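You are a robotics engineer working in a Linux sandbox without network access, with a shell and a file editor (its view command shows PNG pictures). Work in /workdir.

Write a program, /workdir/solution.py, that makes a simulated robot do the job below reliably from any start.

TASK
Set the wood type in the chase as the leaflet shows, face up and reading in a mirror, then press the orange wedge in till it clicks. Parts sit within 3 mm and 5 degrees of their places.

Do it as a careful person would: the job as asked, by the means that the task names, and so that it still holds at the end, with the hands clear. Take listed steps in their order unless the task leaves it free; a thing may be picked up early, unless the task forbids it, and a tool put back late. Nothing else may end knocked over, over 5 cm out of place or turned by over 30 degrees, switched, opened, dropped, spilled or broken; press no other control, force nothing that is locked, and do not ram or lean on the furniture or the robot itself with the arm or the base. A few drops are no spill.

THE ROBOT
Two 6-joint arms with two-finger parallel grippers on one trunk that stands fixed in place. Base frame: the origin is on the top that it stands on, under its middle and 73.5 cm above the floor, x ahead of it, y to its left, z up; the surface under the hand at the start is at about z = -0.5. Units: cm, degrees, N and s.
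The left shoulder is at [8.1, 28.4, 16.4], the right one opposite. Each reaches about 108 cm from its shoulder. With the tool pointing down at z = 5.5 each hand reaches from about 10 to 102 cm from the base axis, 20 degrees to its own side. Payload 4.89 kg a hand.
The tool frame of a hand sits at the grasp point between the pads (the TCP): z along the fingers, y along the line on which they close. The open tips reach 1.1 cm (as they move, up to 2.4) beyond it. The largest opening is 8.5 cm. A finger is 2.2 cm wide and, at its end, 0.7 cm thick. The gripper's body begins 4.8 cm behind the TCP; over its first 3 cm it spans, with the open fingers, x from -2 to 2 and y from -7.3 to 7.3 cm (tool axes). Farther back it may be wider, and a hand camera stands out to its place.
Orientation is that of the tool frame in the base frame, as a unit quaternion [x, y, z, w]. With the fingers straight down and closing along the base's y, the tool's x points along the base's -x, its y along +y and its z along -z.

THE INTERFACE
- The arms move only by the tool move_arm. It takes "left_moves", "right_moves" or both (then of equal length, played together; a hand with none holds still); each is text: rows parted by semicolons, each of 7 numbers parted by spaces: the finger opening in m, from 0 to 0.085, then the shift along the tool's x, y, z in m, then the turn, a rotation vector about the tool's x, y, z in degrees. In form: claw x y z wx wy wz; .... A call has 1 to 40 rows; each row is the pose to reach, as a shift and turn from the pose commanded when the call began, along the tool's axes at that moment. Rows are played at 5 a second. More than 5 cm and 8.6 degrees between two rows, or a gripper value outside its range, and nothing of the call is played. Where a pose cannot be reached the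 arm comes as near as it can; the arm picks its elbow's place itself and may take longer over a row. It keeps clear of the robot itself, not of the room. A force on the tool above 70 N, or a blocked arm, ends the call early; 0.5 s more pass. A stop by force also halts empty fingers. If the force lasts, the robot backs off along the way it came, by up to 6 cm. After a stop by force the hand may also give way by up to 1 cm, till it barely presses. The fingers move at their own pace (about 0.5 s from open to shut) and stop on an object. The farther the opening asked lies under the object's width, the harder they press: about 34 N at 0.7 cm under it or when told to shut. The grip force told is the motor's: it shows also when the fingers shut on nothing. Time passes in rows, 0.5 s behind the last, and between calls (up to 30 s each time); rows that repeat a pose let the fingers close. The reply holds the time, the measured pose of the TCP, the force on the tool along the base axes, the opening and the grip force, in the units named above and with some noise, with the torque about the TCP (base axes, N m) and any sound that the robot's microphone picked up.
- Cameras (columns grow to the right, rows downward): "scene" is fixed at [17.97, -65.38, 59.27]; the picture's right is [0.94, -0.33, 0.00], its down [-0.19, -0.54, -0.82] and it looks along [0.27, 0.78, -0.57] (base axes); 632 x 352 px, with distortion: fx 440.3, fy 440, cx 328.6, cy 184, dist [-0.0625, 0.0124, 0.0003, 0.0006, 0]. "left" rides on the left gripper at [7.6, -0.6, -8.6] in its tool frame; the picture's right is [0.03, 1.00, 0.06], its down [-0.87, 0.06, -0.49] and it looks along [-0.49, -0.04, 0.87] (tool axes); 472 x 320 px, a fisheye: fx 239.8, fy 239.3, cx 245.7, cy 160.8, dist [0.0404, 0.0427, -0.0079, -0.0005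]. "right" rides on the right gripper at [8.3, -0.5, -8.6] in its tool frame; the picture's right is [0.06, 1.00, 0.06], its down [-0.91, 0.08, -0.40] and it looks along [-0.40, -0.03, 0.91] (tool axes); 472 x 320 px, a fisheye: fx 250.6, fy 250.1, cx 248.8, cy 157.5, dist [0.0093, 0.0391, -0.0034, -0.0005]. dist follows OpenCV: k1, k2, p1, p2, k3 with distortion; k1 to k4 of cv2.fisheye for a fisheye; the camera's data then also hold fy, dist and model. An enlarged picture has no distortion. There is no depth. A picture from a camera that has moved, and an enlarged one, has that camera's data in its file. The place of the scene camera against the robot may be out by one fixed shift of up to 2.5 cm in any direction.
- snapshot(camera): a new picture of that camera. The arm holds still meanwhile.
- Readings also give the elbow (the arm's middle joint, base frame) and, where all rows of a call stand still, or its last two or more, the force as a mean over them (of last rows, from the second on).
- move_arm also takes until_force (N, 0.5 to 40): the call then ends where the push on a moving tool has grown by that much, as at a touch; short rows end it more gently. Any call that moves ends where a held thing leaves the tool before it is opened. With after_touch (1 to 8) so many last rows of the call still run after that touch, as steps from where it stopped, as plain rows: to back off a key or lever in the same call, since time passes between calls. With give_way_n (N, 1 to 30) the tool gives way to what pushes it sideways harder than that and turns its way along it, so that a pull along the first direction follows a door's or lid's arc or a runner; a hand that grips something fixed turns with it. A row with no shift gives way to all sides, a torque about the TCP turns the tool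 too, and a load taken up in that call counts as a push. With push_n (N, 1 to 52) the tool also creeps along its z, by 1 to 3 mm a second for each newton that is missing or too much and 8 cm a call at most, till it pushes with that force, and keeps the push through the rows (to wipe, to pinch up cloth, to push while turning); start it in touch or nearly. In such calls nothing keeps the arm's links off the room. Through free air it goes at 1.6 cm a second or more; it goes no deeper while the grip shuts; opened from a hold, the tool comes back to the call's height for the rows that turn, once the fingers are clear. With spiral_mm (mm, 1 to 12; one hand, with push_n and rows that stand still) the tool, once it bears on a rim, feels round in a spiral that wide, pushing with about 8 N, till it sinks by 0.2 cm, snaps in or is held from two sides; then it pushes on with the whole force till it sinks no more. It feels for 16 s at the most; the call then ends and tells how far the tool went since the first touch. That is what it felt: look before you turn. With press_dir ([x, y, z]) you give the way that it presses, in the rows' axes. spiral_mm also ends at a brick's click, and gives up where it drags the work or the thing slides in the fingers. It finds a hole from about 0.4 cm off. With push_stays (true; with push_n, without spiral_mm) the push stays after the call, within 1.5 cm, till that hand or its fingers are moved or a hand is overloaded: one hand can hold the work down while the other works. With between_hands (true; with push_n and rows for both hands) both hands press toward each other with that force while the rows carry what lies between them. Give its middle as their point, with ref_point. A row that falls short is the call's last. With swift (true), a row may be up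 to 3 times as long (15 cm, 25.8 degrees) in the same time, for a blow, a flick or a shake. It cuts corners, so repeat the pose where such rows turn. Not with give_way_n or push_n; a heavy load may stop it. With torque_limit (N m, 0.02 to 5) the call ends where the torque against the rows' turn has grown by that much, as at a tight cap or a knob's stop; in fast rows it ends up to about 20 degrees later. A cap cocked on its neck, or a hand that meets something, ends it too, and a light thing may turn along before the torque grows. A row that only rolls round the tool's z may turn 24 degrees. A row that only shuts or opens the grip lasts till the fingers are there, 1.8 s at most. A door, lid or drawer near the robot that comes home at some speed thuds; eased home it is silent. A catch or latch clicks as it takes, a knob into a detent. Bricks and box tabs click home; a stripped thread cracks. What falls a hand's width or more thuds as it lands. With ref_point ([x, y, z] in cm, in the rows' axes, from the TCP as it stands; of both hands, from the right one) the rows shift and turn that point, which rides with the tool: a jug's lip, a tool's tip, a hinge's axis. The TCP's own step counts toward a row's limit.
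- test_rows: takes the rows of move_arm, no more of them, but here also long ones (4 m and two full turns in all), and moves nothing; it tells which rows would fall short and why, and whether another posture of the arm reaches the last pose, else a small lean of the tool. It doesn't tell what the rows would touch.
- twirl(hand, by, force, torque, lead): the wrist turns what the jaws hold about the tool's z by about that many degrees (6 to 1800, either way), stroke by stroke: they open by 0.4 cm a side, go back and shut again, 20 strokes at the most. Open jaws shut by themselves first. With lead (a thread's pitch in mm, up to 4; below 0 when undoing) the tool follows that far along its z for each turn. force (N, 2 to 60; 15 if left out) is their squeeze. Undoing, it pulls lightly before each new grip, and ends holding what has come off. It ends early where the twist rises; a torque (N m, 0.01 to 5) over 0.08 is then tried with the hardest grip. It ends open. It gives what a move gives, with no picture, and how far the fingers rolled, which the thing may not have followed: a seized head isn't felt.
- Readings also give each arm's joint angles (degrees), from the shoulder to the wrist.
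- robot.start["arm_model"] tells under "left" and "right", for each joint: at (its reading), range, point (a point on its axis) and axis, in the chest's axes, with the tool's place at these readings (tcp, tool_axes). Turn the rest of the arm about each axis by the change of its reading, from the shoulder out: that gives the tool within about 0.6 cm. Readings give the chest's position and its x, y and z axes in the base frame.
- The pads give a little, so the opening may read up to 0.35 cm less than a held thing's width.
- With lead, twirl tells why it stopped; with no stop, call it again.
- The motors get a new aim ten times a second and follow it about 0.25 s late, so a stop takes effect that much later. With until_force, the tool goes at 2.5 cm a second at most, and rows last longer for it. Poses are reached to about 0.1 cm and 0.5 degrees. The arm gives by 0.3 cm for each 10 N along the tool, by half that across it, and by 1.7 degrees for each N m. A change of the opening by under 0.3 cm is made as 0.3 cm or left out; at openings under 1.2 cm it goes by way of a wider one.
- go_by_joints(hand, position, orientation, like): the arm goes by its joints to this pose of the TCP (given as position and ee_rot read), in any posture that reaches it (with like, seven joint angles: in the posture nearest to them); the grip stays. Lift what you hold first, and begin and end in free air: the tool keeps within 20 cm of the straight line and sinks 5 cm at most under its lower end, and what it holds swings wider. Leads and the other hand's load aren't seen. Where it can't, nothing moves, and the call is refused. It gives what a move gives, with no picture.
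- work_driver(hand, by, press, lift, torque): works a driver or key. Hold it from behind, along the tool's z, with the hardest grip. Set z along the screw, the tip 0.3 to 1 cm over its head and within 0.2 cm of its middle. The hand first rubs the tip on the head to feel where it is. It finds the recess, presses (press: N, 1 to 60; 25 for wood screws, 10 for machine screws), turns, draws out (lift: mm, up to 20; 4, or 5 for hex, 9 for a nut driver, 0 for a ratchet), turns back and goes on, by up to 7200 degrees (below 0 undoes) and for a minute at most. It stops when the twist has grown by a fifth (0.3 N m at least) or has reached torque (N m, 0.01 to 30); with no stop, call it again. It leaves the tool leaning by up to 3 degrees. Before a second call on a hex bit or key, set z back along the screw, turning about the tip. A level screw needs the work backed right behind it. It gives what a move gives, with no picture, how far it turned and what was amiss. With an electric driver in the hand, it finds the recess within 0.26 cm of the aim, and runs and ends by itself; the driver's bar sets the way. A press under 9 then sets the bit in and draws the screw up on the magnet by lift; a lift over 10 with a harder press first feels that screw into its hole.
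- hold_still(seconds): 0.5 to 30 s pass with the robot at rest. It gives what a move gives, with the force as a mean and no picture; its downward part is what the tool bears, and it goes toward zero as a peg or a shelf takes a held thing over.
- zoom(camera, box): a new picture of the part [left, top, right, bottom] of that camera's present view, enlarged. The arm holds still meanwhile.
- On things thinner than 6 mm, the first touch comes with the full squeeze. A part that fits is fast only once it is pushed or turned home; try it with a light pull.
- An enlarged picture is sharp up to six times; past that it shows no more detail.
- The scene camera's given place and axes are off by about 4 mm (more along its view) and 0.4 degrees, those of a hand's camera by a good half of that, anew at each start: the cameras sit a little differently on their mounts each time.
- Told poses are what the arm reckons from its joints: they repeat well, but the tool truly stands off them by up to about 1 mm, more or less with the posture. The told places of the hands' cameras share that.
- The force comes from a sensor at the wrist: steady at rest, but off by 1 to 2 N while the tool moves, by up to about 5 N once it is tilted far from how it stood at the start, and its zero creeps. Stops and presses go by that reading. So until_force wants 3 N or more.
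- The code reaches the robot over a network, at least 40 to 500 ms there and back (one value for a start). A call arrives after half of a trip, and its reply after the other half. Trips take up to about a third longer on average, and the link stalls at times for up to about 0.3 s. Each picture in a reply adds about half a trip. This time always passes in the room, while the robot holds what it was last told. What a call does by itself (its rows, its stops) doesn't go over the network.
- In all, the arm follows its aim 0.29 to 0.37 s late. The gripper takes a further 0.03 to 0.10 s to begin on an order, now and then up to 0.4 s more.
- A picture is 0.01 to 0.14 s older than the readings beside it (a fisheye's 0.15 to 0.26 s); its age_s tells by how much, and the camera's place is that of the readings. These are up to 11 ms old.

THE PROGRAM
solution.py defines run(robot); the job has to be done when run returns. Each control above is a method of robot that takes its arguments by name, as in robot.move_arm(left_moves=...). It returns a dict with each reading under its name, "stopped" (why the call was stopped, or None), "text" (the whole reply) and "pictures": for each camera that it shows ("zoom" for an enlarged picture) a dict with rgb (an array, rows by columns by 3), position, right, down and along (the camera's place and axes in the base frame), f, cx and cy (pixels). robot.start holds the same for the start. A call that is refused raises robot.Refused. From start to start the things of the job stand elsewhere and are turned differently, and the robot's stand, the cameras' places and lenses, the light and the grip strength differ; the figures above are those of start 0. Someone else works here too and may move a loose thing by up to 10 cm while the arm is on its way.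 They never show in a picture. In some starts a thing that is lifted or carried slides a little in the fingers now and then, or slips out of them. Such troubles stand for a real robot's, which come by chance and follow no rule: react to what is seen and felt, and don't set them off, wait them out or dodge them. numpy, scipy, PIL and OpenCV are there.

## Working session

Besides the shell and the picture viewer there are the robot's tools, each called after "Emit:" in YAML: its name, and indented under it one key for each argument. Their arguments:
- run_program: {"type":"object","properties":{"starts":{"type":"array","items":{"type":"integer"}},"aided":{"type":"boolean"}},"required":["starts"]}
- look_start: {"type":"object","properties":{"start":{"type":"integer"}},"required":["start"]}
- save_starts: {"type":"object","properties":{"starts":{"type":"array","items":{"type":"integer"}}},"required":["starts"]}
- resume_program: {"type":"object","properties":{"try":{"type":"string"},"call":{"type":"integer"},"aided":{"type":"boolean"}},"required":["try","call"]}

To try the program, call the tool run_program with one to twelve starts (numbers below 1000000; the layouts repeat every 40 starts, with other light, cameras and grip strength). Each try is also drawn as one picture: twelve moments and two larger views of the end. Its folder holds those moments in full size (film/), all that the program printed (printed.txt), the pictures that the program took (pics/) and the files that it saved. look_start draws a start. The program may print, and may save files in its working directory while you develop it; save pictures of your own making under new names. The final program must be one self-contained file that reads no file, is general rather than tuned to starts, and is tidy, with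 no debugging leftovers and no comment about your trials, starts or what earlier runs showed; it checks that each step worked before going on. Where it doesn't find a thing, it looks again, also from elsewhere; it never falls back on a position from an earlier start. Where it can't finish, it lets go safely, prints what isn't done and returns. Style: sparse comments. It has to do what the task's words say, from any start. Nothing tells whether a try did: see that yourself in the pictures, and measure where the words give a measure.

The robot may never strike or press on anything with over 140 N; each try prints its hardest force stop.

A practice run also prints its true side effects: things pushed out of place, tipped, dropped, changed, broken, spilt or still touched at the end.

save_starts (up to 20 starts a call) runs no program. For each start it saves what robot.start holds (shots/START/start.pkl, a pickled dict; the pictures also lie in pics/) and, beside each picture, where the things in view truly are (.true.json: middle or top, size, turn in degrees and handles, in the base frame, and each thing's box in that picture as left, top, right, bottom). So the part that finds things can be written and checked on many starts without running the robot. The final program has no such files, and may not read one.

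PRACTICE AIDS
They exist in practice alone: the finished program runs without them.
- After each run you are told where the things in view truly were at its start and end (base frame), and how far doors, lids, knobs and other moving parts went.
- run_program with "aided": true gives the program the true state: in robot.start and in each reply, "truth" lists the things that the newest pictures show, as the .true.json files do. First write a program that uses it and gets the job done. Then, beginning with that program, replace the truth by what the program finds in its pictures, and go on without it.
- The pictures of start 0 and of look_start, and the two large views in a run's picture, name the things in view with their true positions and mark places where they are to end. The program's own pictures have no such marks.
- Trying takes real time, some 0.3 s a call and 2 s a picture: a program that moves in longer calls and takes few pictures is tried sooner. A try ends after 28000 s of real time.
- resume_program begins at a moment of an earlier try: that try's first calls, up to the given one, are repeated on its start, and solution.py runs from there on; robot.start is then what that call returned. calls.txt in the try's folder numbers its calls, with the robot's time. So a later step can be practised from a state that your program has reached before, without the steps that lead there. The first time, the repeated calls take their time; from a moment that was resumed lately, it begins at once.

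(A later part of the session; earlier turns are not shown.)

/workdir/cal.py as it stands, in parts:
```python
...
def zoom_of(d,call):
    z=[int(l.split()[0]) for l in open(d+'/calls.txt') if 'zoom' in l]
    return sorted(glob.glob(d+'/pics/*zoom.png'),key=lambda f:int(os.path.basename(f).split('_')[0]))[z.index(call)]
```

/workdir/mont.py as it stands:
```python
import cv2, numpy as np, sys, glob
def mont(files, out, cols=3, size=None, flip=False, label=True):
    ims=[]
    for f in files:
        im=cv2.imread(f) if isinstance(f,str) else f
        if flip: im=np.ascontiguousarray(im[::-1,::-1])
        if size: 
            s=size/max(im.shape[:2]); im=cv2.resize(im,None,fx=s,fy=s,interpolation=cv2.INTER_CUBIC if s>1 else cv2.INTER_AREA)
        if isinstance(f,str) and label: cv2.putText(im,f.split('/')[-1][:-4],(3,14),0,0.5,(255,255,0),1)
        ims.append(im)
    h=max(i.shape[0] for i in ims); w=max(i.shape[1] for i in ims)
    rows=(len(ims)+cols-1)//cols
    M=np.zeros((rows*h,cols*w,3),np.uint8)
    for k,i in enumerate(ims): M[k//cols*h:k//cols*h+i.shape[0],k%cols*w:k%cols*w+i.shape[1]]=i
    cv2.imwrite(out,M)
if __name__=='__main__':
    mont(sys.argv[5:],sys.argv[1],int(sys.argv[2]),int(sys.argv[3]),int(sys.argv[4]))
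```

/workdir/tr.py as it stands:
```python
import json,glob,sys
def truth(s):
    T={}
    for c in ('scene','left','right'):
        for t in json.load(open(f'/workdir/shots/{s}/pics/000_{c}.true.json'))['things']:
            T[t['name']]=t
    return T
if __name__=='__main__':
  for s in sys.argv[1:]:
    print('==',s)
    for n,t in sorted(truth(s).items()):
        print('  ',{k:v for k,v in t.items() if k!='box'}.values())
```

```bash
cd /workdir && cat x3.py; cat src/f_plan.py
```

```text
_play, _pick = Arm.play, Job.pick
_state = {'left': None, 'done': {}, 'rng': None}
def pick(self, arm, part, grip):
    _state['left'] = None
    _pick(self, arm, part, grip)
    _state['rng'] = rng = _state['rng'] or np.random.default_rng(int(abs(self.chase.pose[0, 3]) * 1000))
    if _state['done'].get(part.name, 0) < 1:
        _state['left'], _state['name'] = int(rng.integers(2, 42)), part.name
def play(self, poses, opening=None, rest=2, **options):
    poses = np.reshape(poses, (-1, 4, 4))
    if _state['left'] is not None and self.is_loaded() and (opening is None or opening == self.opening):
        if _state['left'] < len(poses):
            _play(self, poses[:_state['left'] + 1], opening, 0, **options)
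            shut = self.opening; _state['left'] = None
            _play(self, self.aim, float(self.reading('width')) + 0.5, 2); _play(self, self.aim, shut, 2)
            _state['done'][_state['name']] = 1; log('DROPPED', _state['name'])
            return True
        _state['left'] -= len(poses)
    return _play(self, poses, opening, rest, **options)
Arm.play, Job.pick = play, pick


# ---------------------------------------------------------------- planning

POLE = np.array([[0.0, 0.0, z, 4.0] for z in range(0, 100, 5)])
PARKS = (5, 35, 65, -30, -60)
DARING = (0.0, 1.0, 2.0, 3.2)
APPROACH, LIFT, PLAY, HEADROOM = 5.5, 4.6, 1.3, 4.5


class Grip:
    """A hold on a part: the tool's pose in the part's frame, as planned and as measured, and the width held."""

    def __init__(self, tool, width):
        self.planned = self.tool = tool
        self.width, self.open = width, width + PLAY


def setting_grips(part):
    """From straight above and across the length, with the fingers behind the side that meets the line."""
    width = 2 * part.half[1]
    behind = min(0.0, part.half[0] - 1.1 - 0.3)
    tool = shift(behind, 0, SLOT_DEPTH * part.scale + 0.2 - part.half[2] + tip_depth(width))
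    return [Grip(tool @ turn('z', spin) @ DOWN, width) for spin in (0, 180)]


def moving_grips(part, attitude, turning):
    """Tilted grips across a level axis of a resting part, each with the attitude in which it is set down again.

    Turning ones bring the part a quarter turn nearer to upright. The last ones take it by its top only.
    """
    up, top = np.round(attitude[2, :3]), part.half_height(attitude)
    tilts = (45, -45, 38, -38, 52, -52) if turning else (0, 15, -15, 28, -28, 40, -40, 50, -50)
    holds = [(tilt, max(0.0, 0.3 + 1.1 * np.sin(np.radians(abs(tilt))) - top)) for tilt in tilts]
    holds += [] if turning else [(tilt, top - depth) for depth in (0.55, 0.25) for tilt in tilts[:7]]
    for (tilt, rise), axis, sign in itertools.product(holds, np.flatnonzero(up == 0), (1, -1)):
        across, width = sign * np.eye(3)[axis], 2 * part.half[axis]
        after = attitude @ nudge([0, 0, 0, *(-90 * turning * np.sign(tilt) * across)])
        if not turning or after[2, 2] > attitude[2, 2] + 0.5:
            relief = RELIEF * part.scale * (axis == 2 and part.name in GLYPHS)
            tip = frame(rise * up + relief / 2 * UP, np.transpose([np.cross(across, -up), across, -up]))
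            yield Grip(tip @ turn('y', tilt) @ shift(z=-tip_depth(width) - 0.15), width + relief), after


def detours(arm, goal, is_clear):
    """Grows random ways from the hand and from the goal, and yields the rows whenever two of them meet."""
    random = np.random.default_rng(0)
    spread = np.array([10.0, 10.0, 8.0, 14.0, 14.0, 60.0])
    trees = [[arm.aim]], [[goal]]
    for attempt in range(1500):
        own, opposite = trees[attempt % 2], trees[1 - attempt % 2]
        way = own[int(len(own) * random.random() ** 2)]
        posture = arm.posture(way[-1]) + spread * random.normal(0, random.uniform(0.2, 1.2), 6)
        via = arm.poses(posture * [1, 1, 1, 0.7, 0.7, 1])
        if is_clear(arm.sweep(way[-1], via)):
            own.append(way + [via])
            ends = arm.posture(np.array([way[-1] for way in opposite]))
            stops = own[-1] + opposite[np.argmin(norm((ends - arm.posture(via)) / spread))][::-1]
            if is_clear(arm.sweep(via, stops[len(own[-1])])):
                stops = stops[::-1] if attempt % 2 else stops
                yield np.concatenate([[*arm.sweep(a, b), b] for a, b in zip(stops, stops[1:])])


class Planner:
    """Knows where everything is and finds clear poses and ways for the arms."""

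    def __init__(self, robot):
        self.arms = [Arm(robot, 'left'), Arm(robot, 'right')]
        self.room = self.chase = self.setter = None
        self.parts = {}
        self.daring, self.failed = 0.0, []

    def other(self, arm):
        return self.arms[arm is self.arms[0]]

    def obstacles(self, skip):
        return self.chase.boxes() + [part.box() for part in self.parts.values() if part is not skip]

    def slacks(self, arm, poses, opening, other_pose, part=None, grip=None):
        """The slack of each pose (columns) against its reach and each obstacle (rows); below zero it is too near.

        The part is left out of the obstacles; with a grip it rides in the hand.
        """
        (upper, forearm, wrist), feasible = arm.links(poses)
        hand = arm.hand(poses, opening)
        moving = np.concatenate([upper[:, 3:], forearm, wrist, hand], 1)
        slack = [gaps(wrist, upper) - 4.6, gaps(hand, upper) - 3.8, gaps(hand, forearm) - 3.0, gaps(moving, POLE) - 1.0,
                 gaps(moving, self.other(arm).body(other_pose[None])) - 3.6, np.where(feasible, 9.0, -9.0)]
        if self.room is not None:
            moving = np.concatenate([moving, wrist - [0, 0, HEADROOM, 0]], 1)
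            slack.append((self.room.distance(moving[..., :3]) - moving[..., 3]).min(1) - 0.3)
            slack.append(3 * ((hand[..., 2] - hand[..., 3]).min(1) - self.room.table))
            if grip is not None:
                corners = carry(poses @ inv(grip.tool), CUBE * part.half)
                hand = np.concatenate([hand, np.pad(corners, [(0, 0), (0, 0), (0, 1)], constant_values=0.3)], 1)
                slack += [self.room.distance(corners).min(1), corners[..., 2].min(1) - self.room.table - 1.0]
            slack += [2 * (box_distance(hand[..., :3], *box) - hand[..., 3]).min(1) for box in self.obstacles(part)]
        return np.array(slack)

    def clearance(self, *situation, daring=0.0):
        """The least slack of each pose. Daring narrows the margins to the robot itself, which it keeps clear of anyway."""
        slacks = self.slacks(*situation)
        return np.minimum(slacks[:5].min(0) + daring, slacks[5:].min(0))

    def access(self, arm, poses, opening, other_pose, part, daring=0.0):
        """The slack for coming down to each of these poses and for rising from it."""
        stages = (poses, poses @ shift(z=-APPROACH / 2), poses @ shift(z=-APPROACH), shift(z=LIFT) @ poses)
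        return np.min([self.clearance(arm, stage, opening, other_pose, part, daring=daring) for stage in stages], axis=0)

    def routes(self, arm, goal, opening, part, grip, floor):
        """Clear ways to a pose: up, across and down, the lowest first, and then detours."""
        def is_clear(rows):
            return rows[:, 2, 3].min() > lowest - 0.5 and np.all(self.slacks(arm, rows, *situation).T >= needed)

        situation = opening, self.other(arm).aim, part, grip
        needed = np.minimum(1.0, self.slacks(arm, np.array([arm.aim, goal]), *situation).min(1) - 0.4)
        lowest = min(arm.aim[2, 3], goal[2, 3])
        if self.clearance(arm, goal[None], *situation, daring=DARING[-1]) < -0.4:
            return
        for rise, bulge in itertools.product((0, 3, 8, 15, 24, 34), (None, 0.0, 8.0, -8.0, 18.0)):
            start, end = (shift(z=max(0.0, max(floor, lowest) + rise - pose[2, 3])) @ pose for pose in (arm.aim, goal))
            rows = np.concatenate([in_rows(arm.aim, start, 4.0), start[None], arm.sweep(start, end, bulge),
                                   end[None], in_rows(end, goal, 3.0)])
            if is_clear(rows):
                yield rows
        yield from itertools.islice(detours(arm, goal, is_clear), 12)

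    def route(self, arm, goal, opening, part=None, grip=None, floor=-np.inf):
        """The first clear way that the robot agrees to, or None."""
        for rows in self.routes(arm, goal, opening, part, grip, floor):  #DEV
            if arm.can_follow(rows, opening): return rows  #DEV
            log('  vetoed', arm.side, origin(arm.aim), origin(goal), len(rows))  #DEV
        return None  #DEV
        ways = self.routes(arm, goal, opening, part, grip, floor)
        return next((rows for rows in ways if arm.can_follow(rows, opening)), None)

    def resting_poses(self, part, attitude):
        """Ways to set a part down on bare table where the setting hand can take it on, the handiest first."""
        room, seat = self.room, origin(self.chase.seat(part))
        park = self.other(self.setter).park(PARKS[0])
        spots = room.cells[::3, ::3][room.open_top[::3, ::3] > 4.5]
        spots = spots[np.min([box_distance(spots, *box) for box in self.obstacles(part)], axis=0) > 4.0]
        for _, tool in self.failed:
            spots = spots[norm(spots - origin(tool)) > 7.0]
        spots = spots[np.argsort(norm(spots - seat) + 0.6 * norm(spots - origin(part.pose)))][:150]
        grip = max(setting_grips(part), key=lambda grip: self.seat_access(self.setter, part, grip, park))
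        above = frame(spots + 8 * UP) @ DOWN
        spots = spots[self.clearance(self.setter, above, grip.open, park, part) > 2.0][:40]
        places = frame(spots + UP * part.half_height(attitude))
        places = (places[:, None] @ turn('z', np.arange(0, 360, 30)) @ attitude).reshape(-1, 4, 4)
        grips = [grip] if attitude[2, 2] > 0.9 else [grip for grip, _ in moving_grips(part, attitude, True)][:2]
        if len(places):
            slack = [self.access(self.setter, places @ grip.tool, grip.open, park, part) for grip in grips]
            places = places[np.max(slack, axis=0) > 0.6]
        return places

    def takes(self, arm, pose, grip, other_pose, part):
        """The slack for taking a part at this pose; none where the same has failed before."""
        tool = pose @ grip.tool
        if any(side == arm.side and alike(tool, old, 1.0, 5.0) for side, old in self.failed):
            return -1.0
        return self.access(arm, tool[None], grip.open, other_pose, part, self.daring)[0]

    def seat_access(self, arm, part, grip, other_pose):
        poses = shift(z=np.array([2.5, 6.5])) @ self.chase.seat(part) @ grip.tool
        return self.clearance(arm, poses, grip.open, other_pose, part, daring=self.daring).min()

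    def direct_plan(self, arm, part, other_pose):
        """A grip that takes the part from where it stands to its seat; a reversible part may be turned about."""
        if part.pose[2, 2] < 0.9:
            return None
        options = []
        for spin in (0, 180)[:1 + (part.name in REVERSIBLE)]:
            pose = part.pose @ turn('z', spin)
            for penalty, grip in zip((0.0, 0.5), setting_grips(part)):
                slack = min(self.takes(arm, pose, grip, other_pose, part), self.seat_access(arm, part, grip, other_pose))
                if slack > 0:
                    options.append((min(slack, 1.5) - penalty, pose, grip))
        return max(options, key=lambda option: option[0])[1:] if options else None

    def relay_plan(self, arm, part, other_pose, turning, known):
        """A grip and a place to which it can move the part, or turn it a quarter toward upright."""
        options = []
        for grip, attitude in moving_grips(part, levelled(frame(rotation=part.pose[:3, :3])), turning):
            slack = self.takes(arm, part.pose, grip, other_pose, part)
            if slack > 0:
                options.append((min(slack, 0.6) - 0.01 * len(options), grip, attitude))
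        for _, grip, attitude in sorted(options, key=lambda option: -option[0]):
            key = tuple(np.round(attitude[2, :3]))
            places = known[key] = known[key] if key in known else self.resting_poses(part, attitude)
            if len(places):
                places = places[self.access(arm, places @ grip.tool, grip.open, other_pose, part) > 0.3]
            if len(places):
                swing = np.abs(arm.posture(places @ grip.tool) - arm.posture(part.pose @ grip.tool))[:, 3:].sum(1)
                return grip, places[np.argmin(swing + 0.5 * np.arange(len(places)))]
        return None

    def parks(self, arm):
        """The arm's parks that are clear of the room."""
        poses = np.array([arm.park(heading) for heading in PARKS])
        slack = self.clearance(arm, poses, 8.5, self.other(arm).park(PARKS[1]))
        return poses[slack >= min(0.0, slack.max())]

    def plan(self, part):
        """(arm, park of the other arm, grip, place on the table or None for the seat) for the part's next move."""
        known = {}
        for self.daring, self.failed in [(daring, self.failed) for daring in DARING] + [(DARING[-1], [])]:
            parks = [park for park in self.parks(self.other(self.setter))
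                     if any(self.seat_access(self.setter, part, grip, park) > 0 for grip in setting_grips(part))]
            if not parks:
                continue
            for park in parks:
                direct = self.direct_plan(self.setter, part, park)
                if direct:
                    part.pose, grip = direct
                    return self.setter, park, grip, None
            for turning, arm in itertools.product((True, False), (self.setter, self.other(self.setter))):
                for park in self.parks(self.other(arm)) if levelled(part.pose)[2, 2] < 0.5 or not turning else []:
                    relay = self.relay_plan(arm, part, park, turning, known)
                    if relay:
                        return arm, park, *relay
        raise Trouble(f'no hand can reach the {part.name} block')

    def choose_setter(self):
        """The arm that reaches both ends of the slot and can take the most blocks straight there."""
        def merit(arm):
            parks = self.parks(self.other(arm))
            seats = min(max(self.seat_access(arm, part, grip, park) for grip in setting_grips(part) for park in parks)
                        for part in (Part(name, self.chase.scale) for name in LINE + ['wedge']))
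            parts = [self.parts[name] for name in LINE if name in self.parts]
            return min(seats, 2.5), sum(self.direct_plan(arm, part, parks[0]) is not None for part in parts)

        self.setter = max(self.arms, key=merit)
```

```bash
cd /workdir && grep -n "" runs/029_start12/log.txt | awk -F: '$1>=55 && $1<=125' | cut -c1-230
```

```text
55: confirm H 0.88 0.88 1.0 [-0.06, -0.01, 0.05, 0.11, -0.36, -0.35]
56:A left seat at [21.63, 64.29, 0.33] tilt 0.0 dare 0.0 t 470.5
57: confirm A 0.97 0.88 1.0 [0.01, 0.05, 0.05, -0.02, -0.36, -0.06]
58: pick [-0.03, -0.01, -0.01] w 1.96 2.94 0.1 [0.0, -0.8, 0.5]
59:TROUBLE A it was not gripped
60:A left seat at [21.66, 64.34, 0.38] tilt 0.36 dare 0.0 t 488.5
61: confirm A 0.0 0.05 0.0 [0.0, -0.0, 0.0, 0.0, 0.0, 0.0]
62:LOST A it was not where it had been
63:search A [21.66, 64.34, 0.38]
64: circle left [21.66, 64.34, 0.43] 32.0 3 3
65:A left [27.0, 59.0, 0.47] at [15.37, 57.06, 0.43] tilt 15.0 dare 0.0 t 522.0
66: confirm A 0.97 0.83 1.0 [0.07, -0.07, -0.02, -0.39, -0.04, -0.37]
67: pick [-0.01, -0.0, -0.02] w 2.24 2.27 22.2 [0.6, -0.4, 1.1]
68:DROPPED A
69:LOST A it left the fingers
70:search A [15.59, 57.67, 7.44]
71: circle left [15.59, 57.67, 0.43] 32.0 3 3
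72:A left [30.0, 53.0, 0.47] at [15.06, 56.78, 0.45] tilt 28.0 dare 0.0 t 568.0
73: confirm A 1.0 0.91 1.0 [-0.06, 0.04, 0.02, -0.05, 0.04, -0.01]
74: pick [0.0, -0.01, 0.0] w 2.24 2.27 21.0 [0.3, 0.4, 0.6]
75:  ! stopped in row 4 (left hand): the held thing left the tool; the commanded pose is now the measured one {} []
76:LOST A it left the fingers
77:search A [15.17, 57.98, 7.28]
78: circle left [15.17, 57.98, 0.43] 32.0 3 3
79: circle left [16.17, 62.58, 0.43] 21.0 4 4
80: examine A [16.17, 62.58, 0.43] 0.76 1.16 [15.77, 62.28, 0.59] 0.46 up [0.0, 0.01, -1.0]
81:A left [45.0, 47.0, 0.89] at [15.77, 62.28, 0.59] tilt 45.51 dare 0.0 t 636.0
82: confirm A 0.93 None 1.0 [0.02, -0.04, 0.03, -0.35, 0.02, -0.04]
83: pick [0.0, 0.05, -0.01] w 2.24 2.27 23.0 [0.5, 0.7, 0.6]
84: hold 1.0 [-0.02, 0.07, 0.15, 3.74, -0.05, 0.14] rival 1.0 [-0.03, 0.54, 0.32, -24.3, 0.02, 0.19] 
85: put [-0.02, 0.04, 0.03, -0.03, 0.07, -0.16] [-1.4, -0.5, -1.0]
86:A left [48.0, 50.0, 0.47] at [45.0, 47.0, 0.89] tilt 45.0 dare 0.0 t 671.7
87: confirm A 0.92 None 1.0 [0.02, 0.05, -0.24, 0.05, -0.02, -0.09]
88: pick [0.02, -0.0, -0.04] w 2.24 2.27 22.6 [1.4, -0.6, 1.4]
89: hold 0.73 [-0.02, -0.01, -0.02, -2.28, 0.05, -0.11] rival 0.83 [-0.1, -0.94, -0.07, -15.89, 0.05, -0.19] 
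90: put [0.08, -0.02, 0.02, -0.13, -0.29, -0.07] [-1.2, -0.5, -1.1]
91:A left seat at [48.0, 50.0, 0.47] tilt 0.0 dare 0.0 t 701.0
92: confirm A 0.98 0.87 1.0 [0.08, -0.12, -0.0, 0.05, -0.41, -0.01]
93: pick [0.02, -0.04, 0.02] w 2.92 2.94 21.7 [-0.1, -0.4, 0.8]
94:  ! stopped in row 10 (left hand): the held thing left the tool; the commanded pose is now the measured one {} []
95:SHORT left [40.27, 52.78, 7.49] [37.94, 53.65, 7.52]
96:LOST A it left the fingers
97:search A [40.28, 52.79, 7.49]
98: circle left [40.28, 52.79, 0.43] 32.0 3 3
99: circle left [45.28, 52.19, 0.43] 21.0 4 4
100: examine A [45.28, 52.19, 0.43] 0.83 1.45 [45.38, 52.63, 0.56] 0.41 up [1.0, 0.0, 0.03]
101:A left [51.0, 56.0, 0.47] at [45.38, 52.63, 0.56] tilt 36.43 dare 0.0 t 767.9
102: confirm A 0.97 None 1.0 [-0.0, 0.02, 0.02, -0.48, -0.21, 0.02]
103: pick [-0.02, 0.03, -0.02] w 2.96 2.94 22.9 [-1.3, 1.3, 0.3]
104: hold 0.97 [-0.13, 0.0, -0.11, -0.05, -1.41, 0.15] rival 0.97 [-0.14, 0.0, -0.14, -0.08, -1.49, 0.15] 
105: put [0.01, 0.05, -0.0, 0.42, 0.05, 0.2] [-0.2, -1.7, -1.0]
106:A left seat at [51.0, 56.0, 0.47] tilt 0.0 dare 0.0 t 805.5
107: confirm A 0.93 0.85 1.0 [0.0, 0.04, 0.01, 0.04, -0.08, -0.04]
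108: pick [0.05, 0.01, -0.04] w 2.92 2.94 22.9 [0.3, -0.6, 1.2]
109: hold 0.94 [0.08, -0.01, -0.07, -0.11, -0.77, 0.04] rival 0.95 [0.1, -0.01, -0.09, -0.04, -0.88, 0.05] 
110: down [-0.75, -0.01, 1.23] [-0.77, -0.02, 0.11] [-0.1, -0.7, 0.4] 
111: slide [0.09, -0.03, 0.13] floor [0.06, -0.05, -0.05]
112: confirm A 0.91 0.85 1.0 [-0.01, -0.01, 0.05, -0.04, -0.94, -0.03]
113:N left seat at [45.45, 57.77, 0.44] tilt 0.0 dare 0.0 t 837.7
114: confirm N 0.92 0.84 1.0 [0.03, -0.02, 0.02, 0.07, -0.32, 0.16]
115: pick [0.01, 0.02, 0.0] w 2.92 2.94 22.9 [0.1, -0.7, 0.6]
116:DROPPED N
117:SHORT left [38.57, 55.8, 7.55] [38.5, 55.85, 7.54]
118:LOST N it left the fingers
119:search N [38.57, 55.8, 7.55]
120: circle left [38.57, 55.8, 0.43] 32.0 3 3
121: circle left [27.97, 43.6, 3.63] 21.0 4 4
122: examine N [27.97, 43.6, 3.63] 0.15 0.62 [25.29, 40.46, 1.53] 0.96 up [-0.16, -0.96, -0.22]
123: circle left [38.77, 54.8, 1.23] 21.0 4 4
124: examine N [38.77, 54.8, 1.23] 0.86
125:N left seat at [38.23, 54.88, 1.3] tilt 0.75 dare 0.0 t 947.3
```

```bash
cd /workdir && grep -n "" runs/029_start12/log.txt | awk -F: '$1>=125 && $1<=215' | cut -c1-200
```

```text
125:N left seat at [38.23, 54.88, 1.3] tilt 0.75 dare 0.0 t 947.3
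126: confirm N 0.97 0.83 1.0 [-0.01, 0.01, -0.01, -0.03, 0.14, 0.07]
127: pick [-0.09, -0.02, -0.02] w 2.96 2.94 24.5 [0.0, -0.4, 0.9]
128: hold 0.72 [0.04, -0.0, 0.03, 0.0, -0.13, 0.07] rival 0.66 [0.19, -0.02, -0.14, 0.1, -1.46, 0.03] 
129: down [-0.69, -0.07, 1.26] [-0.72, -0.05, 0.12] [0.2, -0.6, 0.4] 
130: slide [0.59, -0.03, 0.06] floor [0.59, -0.04, 0.06]
131: confirm N 0.66 0.8 1.0 [0.59, -0.02, 0.08, -0.13, -0.5, -0.17]
132: confirm N 0.63 0.89 1.0 [0.63, -0.02, -0.02, 0.26, -0.06, -0.49]
133: confirm N 0.59 0.89 0.69 [0.59, -0.05, -0.01, -0.42, -0.21, 0.21]
134: confirm N 0.69 0.76 1.0 [0.58, -0.04, 0.07, 0.09, -0.05, -0.22]
135: confirm N 0.8 0.89 1.0 [0.57, -0.04, 0.01, 0.24, 0.08, -0.4]
136: confirm N 0.86 0.87 1.0 [0.61, -0.03, 0.01, 0.08, -0.18, -0.12]
137: confirm N 0.84 0.83 1.0 [0.61, -0.06, 0.03, -0.18, 0.37, -0.32]
138:N left seat at [38.04, 54.3, 1.28] tilt 0.41 dare 0.0 t 1030.8
139: confirm N 0.68 0.79 1.0 [-0.02, 0.03, 0.03, -0.1, -0.19, 0.14]
140: pick [-0.0, -0.02, -0.05] w 2.96 2.94 23.4 [0.5, -0.4, 1.1]
141: hold 0.74 [0.0, 0.03, -0.01, -0.02, -0.12, 0.15] rival 0.74 [1.12, 0.03, 0.53, -0.03, 33.23, 0.16] 
142: down [-0.71, -0.01, 1.21] [-0.75, 0.01, 0.1] [0.2, -0.6, 0.5] 
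143: slide [0.63, 0.02, 0.07] floor [0.62, 0.03, 0.06]
144: confirm N 0.69 0.78 1.0 [0.66, 0.0, 0.07, -0.26, -0.41, 0.48]
145: confirm N 0.65 0.89 1.0 [0.66, -0.03, -0.01, 0.3, -0.03, 0.07]
146: confirm N 0.65 0.88 0.68 [0.65, -0.03, -0.03, -0.33, -0.25, 0.61]
147: confirm N 0.69 0.77 1.0 [0.62, -0.01, 0.09, 0.07, -0.31, 0.33]
148: confirm N 0.85 0.89 1.0 [0.6, -0.03, 0.04, 0.2, 0.14, 0.21]
149: confirm N 0.86 0.86 1.0 [0.62, -0.02, 0.03, 0.04, -0.07, 0.4]
150: confirm N 0.83 0.83 1.0 [0.63, -0.0, 0.04, -0.11, 0.5, 0.15]
151:N left seat at [38.1, 54.27, 1.29] tilt 0.52 dare 0.0 t 1112.4
152: confirm N 0.68 0.8 1.0 [-0.02, -0.02, 0.02, -0.11, -0.2, 0.31]
153: pick [-0.02, 0.04, -0.06] w 2.96 2.94 23.2 [0.4, -1.1, 1.5]
154: hold 0.7 [-0.02, 0.01, -0.02, 0.05, -0.36, -0.03] rival 0.75 [1.01, 0.05, 0.64, 0.15, 33.27, -0.0] 
155: down [-0.68, 0.03, 1.33] [-0.69, 0.03, 0.2] [0.1, -0.8, 0.7] 
156: slide [0.55, 0.01, 0.13] floor [0.57, 0.01, 0.05]
157: confirm N 0.67 0.79 1.0 [0.56, 0.01, 0.07, -0.23, -0.23, 0.36]
158: confirm N 0.66 0.88 1.0 [0.58, 0.01, 0.01, 0.52, 0.0, 0.19]
159: confirm N 0.65 0.88 0.7 [0.57, 0.0, -0.02, -0.4, -0.02, 0.59]
160: confirm N 0.67 0.77 1.0 [0.55, 0.02, 0.06, -0.19, -0.33, 0.43]
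161: confirm N 0.81 0.89 1.0 [0.55, -0.01, 0.03, 0.38, 0.17, 0.04]
162: confirm N 0.86 0.87 1.0 [0.59, 0.01, 0.01, 0.01, -0.17, 0.33]
163: confirm N 0.82 0.84 1.0 [0.57, -0.01, 0.03, -0.09, 0.48, 0.36]
164:N left seat at [38.1, 54.32, 1.28] tilt 0.49 dare 0.0 t 1192.8
165: confirm N 0.64 0.78 1.0 [-0.0, 0.02, 0.03, -0.1, -0.26, 0.11]
166: pick [0.0, 0.01, -0.02] w 2.96 2.94 23.9 [0.1, -0.7, 1.1]
167: hold 0.75 [0.0, 0.02, -0.0, 0.03, 0.03, 0.07] rival 0.72 [1.1, 0.05, 0.59, 0.14, 33.08, 0.03] 
168: down [-0.72, 0.05, 1.25] [-0.75, 0.01, 0.11] [0.0, -0.8, 0.5] 
169: slide [0.63, 0.0, 0.1] floor [0.62, 0.01, 0.05]
170: confirm N 0.64 0.78 1.0 [0.64, -0.03, 0.08, -0.12, -0.41, 0.04]
171: confirm N 0.65 0.89 1.0 [0.66, -0.04, -0.01, 0.27, -0.35, -0.18]
172: confirm N 0.69 0.89 0.71 [0.62, -0.04, 0.0, -0.41, -0.27, 0.03]
173: confirm N 0.56 0.76 1.0 [0.65, -0.03, 0.07, -0.09, -0.37, 0.02]
174: confirm N 0.8 0.89 1.0 [0.61, -0.04, 0.04, 0.32, 0.27, -0.42]
175: confirm N 0.92 0.87 1.0 [0.66, -0.03, 0.02, 0.11, -0.05, 0.09]
176: confirm N 0.8 0.83 1.0 [0.64, -0.04, 0.03, -0.09, 0.35, -0.19]
177:N left seat at [38.06, 54.26, 1.29] tilt 0.36 dare 0.0 t 1273.6
178: confirm N 0.63 0.79 1.0 [-0.02, 0.01, 0.02, -0.11, -0.19, 0.38]
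179: pick [-0.06, 0.01, -0.02] w 2.96 2.94 21.9 [0.9, -1.2, 0.8]
180: hold 0.67 [0.06, -0.02, -0.06, 0.16, -0.7, -0.06] rival 0.74 [1.05, 0.03, 0.64, 0.23, 33.24, -0.07] 
181: down [-0.7, -0.01, 1.17] [-0.69, -0.02, 0.12] [-0.3, -1.3, 0.4] 
182: slide [0.59, -0.0, 0.1] floor [0.59, -0.01, 0.1]
183: confirm N 0.72 0.81 1.0 [0.34, 0.03, 0.07, -0.13, -0.12, 0.17]
184:K left seat at [31.75, 79.26, 0.47] tilt 0.0 dare 0.0 t 1311.9
185: confirm K 0.9 0.85 1.0 [0.06, 0.13, 0.02, 0.06, -0.38, -0.77]
186: pick [0.01, -0.03, -0.01] w 2.92 2.94 22.7 [0.3, -1.4, 0.9]
187:DROPPED K
188:SHORT left [35.57, 67.77, 7.53] [39.04, 57.99, 7.54]
189:LOST K it left the fingers
190:search K [35.57, 67.77, 7.53]
191: circle left [35.57, 67.77, 0.43] 32.0 3 3
192:K left seat at [35.83, 70.81, 0.3] tilt 0.0 dare 0.0 t 1357.8
193: confirm K 0.92 0.84 1.0 [-0.04, -0.07, 0.05, 0.01, -0.5, 0.38]
194: pick [0.0, 0.05, -0.04] w 2.92 2.94 22.2 [0.1, -1.6, 1.2]
195: hold 0.9 [0.01, 0.01, -0.07, -0.11, 0.14, 0.09] rival 0.91 [0.03, 0.01, -0.09, -0.12, 0.2, 0.09] 
196: down [-0.69, 0.02, 2.25] [-0.66, 0.01, 2.25] [0.1, -0.9, 1.3] RIM
197: hold 0.95 [-0.02, -0.01, -0.01, -0.05, -0.02, -0.02] rival 0.96 [-0.02, -0.01, -0.01, -0.05, -0.14, -0.03] 
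198: down [-0.75, -0.07, 2.2] [-0.74, -0.07, 2.19] [0.3, -1.4, 1.6] RIM
199:  ! None {'the left tool went since the first touch': [-0.3, 0.02, 0.0]} []
200: spiral [-0.69, -0.31, 2.21] [0.8, -5.1, 8.8]
201: hold 0.93 [0.08, -0.01, -0.06, 0.13, 0.39, -0.05] rival 0.91 [0.09, -0.0, -0.08, 0.14, 0.47, -0.05] 
202:  ! stopped in row 7 (left hand): the held thing left the tool; the commanded pose is now the measured one {} []
203: put [0.04, 0.04, -0.6, 0.14, 0.01, -0.08] [0.2, -1.1, 0.8]
204:LOST K it left the fingers
205:search K [35.39, 70.93, 2.41]
206: circle left [35.39, 70.93, 0.43] 32.0 3 3
207: circle left [32.79, 72.33, 0.43] 21.0 4 4
208: examine K [32.79, 72.33, 0.43] 0.8 1.39 [32.87, 71.67, 0.47] 0.47 up [1.0, 0.0, 0.03]
209:K left [27.0, 65.0, 0.47] at [32.87, 71.67, 0.47] tilt 43.06 dare 0.0 t 1469.0
210: confirm K 0.84 None 1.0 [-0.01, 0.02, 0.03, 0.83, 0.42, 0.05]
211: pick [0.03, 0.02, 0.07] w 2.96 2.94 22.3 [-2.6, 1.1, -1.2]
212: hold 0.95 [0.05, -0.02, -0.06, -0.0, -0.95, -0.11] rival 0.98 [0.07, -0.03, -0.05, -0.01, -1.0, -0.03] 
213: put [-0.03, -0.06, 0.06, -0.25, -0.47, 0.21] [1.2, -2.8, 0.3]
214:K left seat at [27.0, 65.0, 0.47] tilt 0.0 dare 0.0 t 1501.2
215: confirm K 0.9 0.88 1.0 [-0.05, -0.02, 0.02, 0.07, -0.4, 0.4]
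```

View /workdir/runs/029_start12/film.png

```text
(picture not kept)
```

```bash
cd /workdir && cat off.py | head -60; grep -n "" runs/029_start12/calls.txt | awk '{ if ($0 ~ / (8[2-9][0-9]|9[0-9][0-9])\.[0-9]/) print }' | cut -c1-110 | head -90
```

```text
import glob,pickle,time,sys,json
exec(''.join(open(f).read() for f in sorted(glob.glob('/workdir/src/[a-z]_*.py'))))
from tr import truth
from mont import mont
np.set_printoptions(legacy='1.25',suppress=True,precision=2,linewidth=170)
def mk(cls,d):
    o=cls.__new__(cls); o.__dict__.update(d); return o
def unview(d):
    v=mk(View,d); v.rgb=cv2.imdecode(d['rgb'],1).astype(np.float32); return v
def state(path):
    s=pickle.load(open(path,'rb'))
    j=mk(Job,dict(failed=[],wide_views=[],tiles=[],cleared=[],daring=s['daring']))
    j.chase=s['chase'] and mk(Chase,s['chase'])
    j.reader=j.chase and Reader(j.chase)
    j.arms=[mk(Arm,a) for a in s['arms']]
    for a in j.arms: a.lens=unview(a.lens)
    j.setter=s['setter'] and j.arms[s['setter']=='right']
    j.parts={n:mk(Part,p) for n,p in s['parts'].items()}
    j.room=r=s['room'] and mk(Room,s['room'])
    if r:
        r.cells = lattice(r.CORNER[0] + np.arange(130), r.CORNER[1] + np.arange(220), [r.table])[:, :, 0]
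        r.field = ndimage.distance_transform_edt(np.arange(1, 46) > r.heights[..., None])
    s['views']=[unview(v) for v in s['views']]
    if s.get('grip'): s['grip']=mk(Grip,s['grip'])
    return j,s
def draw(view,items,size=None):
    im=np.ascontiguousarray(np.clip(view.rgb,0,255).astype(np.uint8)[...,::-1])
    for pts in items:
        for u in view.project(pts): cv2.circle(im,tuple(np.round(np.clip(u,-999,999)*16).astype(int)),14,(255,255,0),-1,cv2.LINE_AA,4)
    return im
def big(view,items,centre,radius,size=520,gain=1.0):
    r=radius*view.resolution(centre); c=view.project(centre); k=size/2/r
    M=np.array([[k,0,size/2-k*c[0]],[0,k,size/2-k*c[1]]])
    im=cv2.warpAffine(np.clip(view.rgb*gain,0,255).astype(np.uint8)[...,::-1],M,(size,size),flags=cv2.INTER_CUBIC)
    for pts,col in zip(items,((255,255,0),(255,0,255),(0,255,255))):
        for u in view.project(pts): cv2.circle(im,tuple(np.round(np.clip((u-c)*k+size/2,-999,999)*16).astype(int)),22,col,-1,cv2.LINE_AA,4)
    return im
def tparts(s):
    o={}
    for n,t in truth(s%40).items():
        k={'heart type block':'heart','lock wedge':'wedge'}.get(n) or (n.split()[1].upper() if n.startswith('letter') else None)
        if k: o[k]=t
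    return o
430:430 822.2 s move_arm
431:431 824.1 s move_arm
432:432 824.3 s zoom
433:433 826.5 s move_arm
434:434 829.4 s move_arm
435:435 832.2 s move_arm
436:436 833.8 s move_arm
437:437 835.6 s move_arm
438:438 837.7 s move_arm
439:439 837.9 s zoom
440:440 838.4 s test_rows
441:441 842.3 s move_arm
442:442 846.0 s move_arm
443:443 847.7 s move_arm
444:444 847.9 s zoom
445:445 850.3 s move_arm
446:446 852.6 s move_arm
447:447 854.5 s move_arm
448:448 856.2 s move_arm
449:449 856.4 s test_rows
450:450 860.1 s move_arm
451:451 863.6 s move_arm
452:452 865.3 s move_arm
453:453 867.2 s move_arm
454:454 868.8 s move_arm
455:455 870.5 s move_arm
456:456 871.0 s test_rows
457:457 873.5 s move_arm
458:458 875.8 s move_arm
459:459 876.0 s zoom
460:460 876.3 s test_rows
461:461 879.3 s move_arm
462:462 882.4 s move_arm
463:463 882.6 s zoom
464:464 882.9 s test_rows
465:465 886.2 s move_arm
466:466 889.3 s move_arm
467:467 889.5 s zoom
468:468 891.8 s test_rows
469:469 896.5 s move_arm
470:470 901.1 s move_arm
471:471 901.3 s zoom
472:472 901.6 s test_rows
473:473 904.9 s move_arm
474:474 908.0 s move_arm
475:475 908.2 s zoom
476:476 908.5 s test_rows
477:477 913.2 s move_arm
478:478 913.4 s zoom
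479:479 913.7 s test_rows
480:480 917.6 s move_arm
481:481 917.8 s zoom
482:482 921.9 s test_rows
483:483 926.9 s move_arm
484:484 932.0 s move_arm
485:485 932.3 s zoom
486:486 932.7 s test_rows
487:487 937.2 s move_arm
488:488 937.4 s zoom
489:489 937.6 s test_rows
490:490 942.1 s move_arm
491:491 942.3 s zoom
492:492 942.6 s test_rows
493:493 947.3 s move_arm
494:494 947.5 s zoom
495:495 951.7 s test_rows
496:496 956.0 s move_arm
497:497 956.1 s zoom
498:498 958.6 s move_arm
499:499 960.8 s move_arm
500:500 962.8 s move_arm
501:501 964.5 s move_arm
502:502 964.7 s test_rows
503:503 968.8 s move_arm
504:504 972.7 s move_arm
505:505 974.6 s move_arm
506:506 974.7 s zoom
507:507 977.0 s move_arm
508:508 979.9 s move_arm
509:509 983.4 s move_arm
510:510 984.8 s move_arm
511:511 986.7 s move_arm
512:512 988.8 s move_arm
513:513 989.0 s zoom
514:514 989.4 s test_rows
515:515 993.7 s move_arm
516:516 995.9 s move_arm
517:517 996.1 s zoom
518:518 996.5 s test_rows
```

```bash
cd /workdir && cat cal.py mont.py; ls runs/029_start12/pics | head -5;  ls runs/029_start12/pics | wc -l
```

```text
from off import *
import os,re
def pic(path,side):
    d=json.load(open(path[:-4]+'.json')); d['rgb']=cv2.imread(path)[...,::-1]; return View(d,side)
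def gather(d):
    j,s=state(glob.glob(d+'/*stock.pkl')[0]); L=open(d+'/log.txt').read().splitlines()
    c=[l for l in L if l.startswith('calibrated')][0]; w=c.split(); side=w[1]; nv=int(w[2]); no=int(re.search(r'\] (\d) \[',c).group(1))
    floor=j.chase.pose[2,3]-SLOT_DEPTH*j.chase.scale
    fs=sorted(glob.glob(d+'/pics/*.png'),key=lambda f:int(os.path.basename(f).split('_')[0]))[3:]
    groups=[]
    for f in fs:
        if 'zoom' not in f: groups.append([f])
        else: groups[-1].append(f)
    nw=sum(v.fisheye is not None for v in s['views']); groups=groups[:nw]
    def sd(f): return 'left' if 'left' in os.path.basename(f) else 'right'
    first=[g for g in groups[:-1] if len(g)==5]
    rest=groups[-1][4+(not first):]; first=(first or groups[-1:])[-1]
    oth={'left':'right','right':'left'}[side]
    def raw(f,side):
        dd=json.load(open(f[:-4]+'.json')); dd['png']=np.fromfile(f,np.uint8); dd['side']=side; return dd
    return dict(wide=raw(first[0],sd(first[0])),zoom=raw(first[4],sd(first[0])),others=[raw(f,oth) for f in rest[:no]],views=[raw(f,side) for f in rest[no:no+nv]],floor=floor,chase=j.chase.__dict__,brackets={a.side:a.bracket for a in j.arms},corr={a.side:a.correction for a in j.arms},side=side,support=float(w[3]))
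def load(f):
    c=pickle.load(open(f,'rb'))
    def v(d):
        x=View(dict(d,rgb=cv2.imdecode(d['png'],1)[...,::-1]),d['side'])
        pose=x.told@inv(c['brackets'][d['side']])
        if x.fisheye is None: x.screens=[(pose @ shift(0, side * (8.5 / 2 + 1.0), tip_depth(8.5) - 3.5), np.array([1.2, 1.04, 3.6])) for side in (1,-1)]
        return x
    for k in('wide','zoom'): c[k]=v(c[k])
    for k in('views','others'): c[k]=[v(d) for d in c[k]]
    c['chase']=mk(Chase,c['chase']); return c
def zoom_of(d,call):
    z=[int(l.split()[0]) for l in open(d+'/calls.txt') if 'zoom' in l]
    return sorted(glob.glob(d+'/pics/*zoom.png'),key=lambda f:int(os.path.basename(f).split('_')[0]))[z.index(call)]
import cv2, numpy as np, sys, glob
def mont(files, out, cols=3, size=None, flip=False, label=True):
    ims=[]
    for f in files:
        im=cv2.imread(f) if isinstance(f,str) else f
        if flip: im=np.ascontiguousarray(im[::-1,::-1])
        if size: 
            s=size/max(im.shape[:2]); im=cv2.resize(im,None,fx=s,fy=s,interpolation=cv2.INTER_CUBIC if s>1 else cv2.INTER_AREA)
        if isinstance(f,str) and label: cv2.putText(im,f.split('/')[-1][:-4],(3,14),0,0.5,(255,255,0),1)
        ims.append(im)
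    h=max(i.shape[0] for i in ims); w=max(i.shape[1] for i in ims)
    rows=(len(ims)+cols-1)//cols
    M=np.zeros((rows*h,cols*w,3),np.uint8)
    for k,i in enumerate(ims): M[k//cols*h:k//cols*h+i.shape[0],k%cols*w:k%cols*w+i.shape[1]]=i
    cv2.imwrite(out,M)
if __name__=='__main__':
    mont(sys.argv[5:],sys.argv[1],int(sys.argv[2]),int(sys.argv[3]),int(sys.argv[4]))
000_left.json
000_left.png
000_right.json
000_right.png
000_scene.json
510
```

```bash
cd /workdir && python -c "
from cal import *
d='runs/029_start12'
mont([zoom_of(d,c) for c in (439,459,463,467,485,494,497,506,513,517)],'/tmp/a.png',5,300)
"
```

```text
(no output)
```

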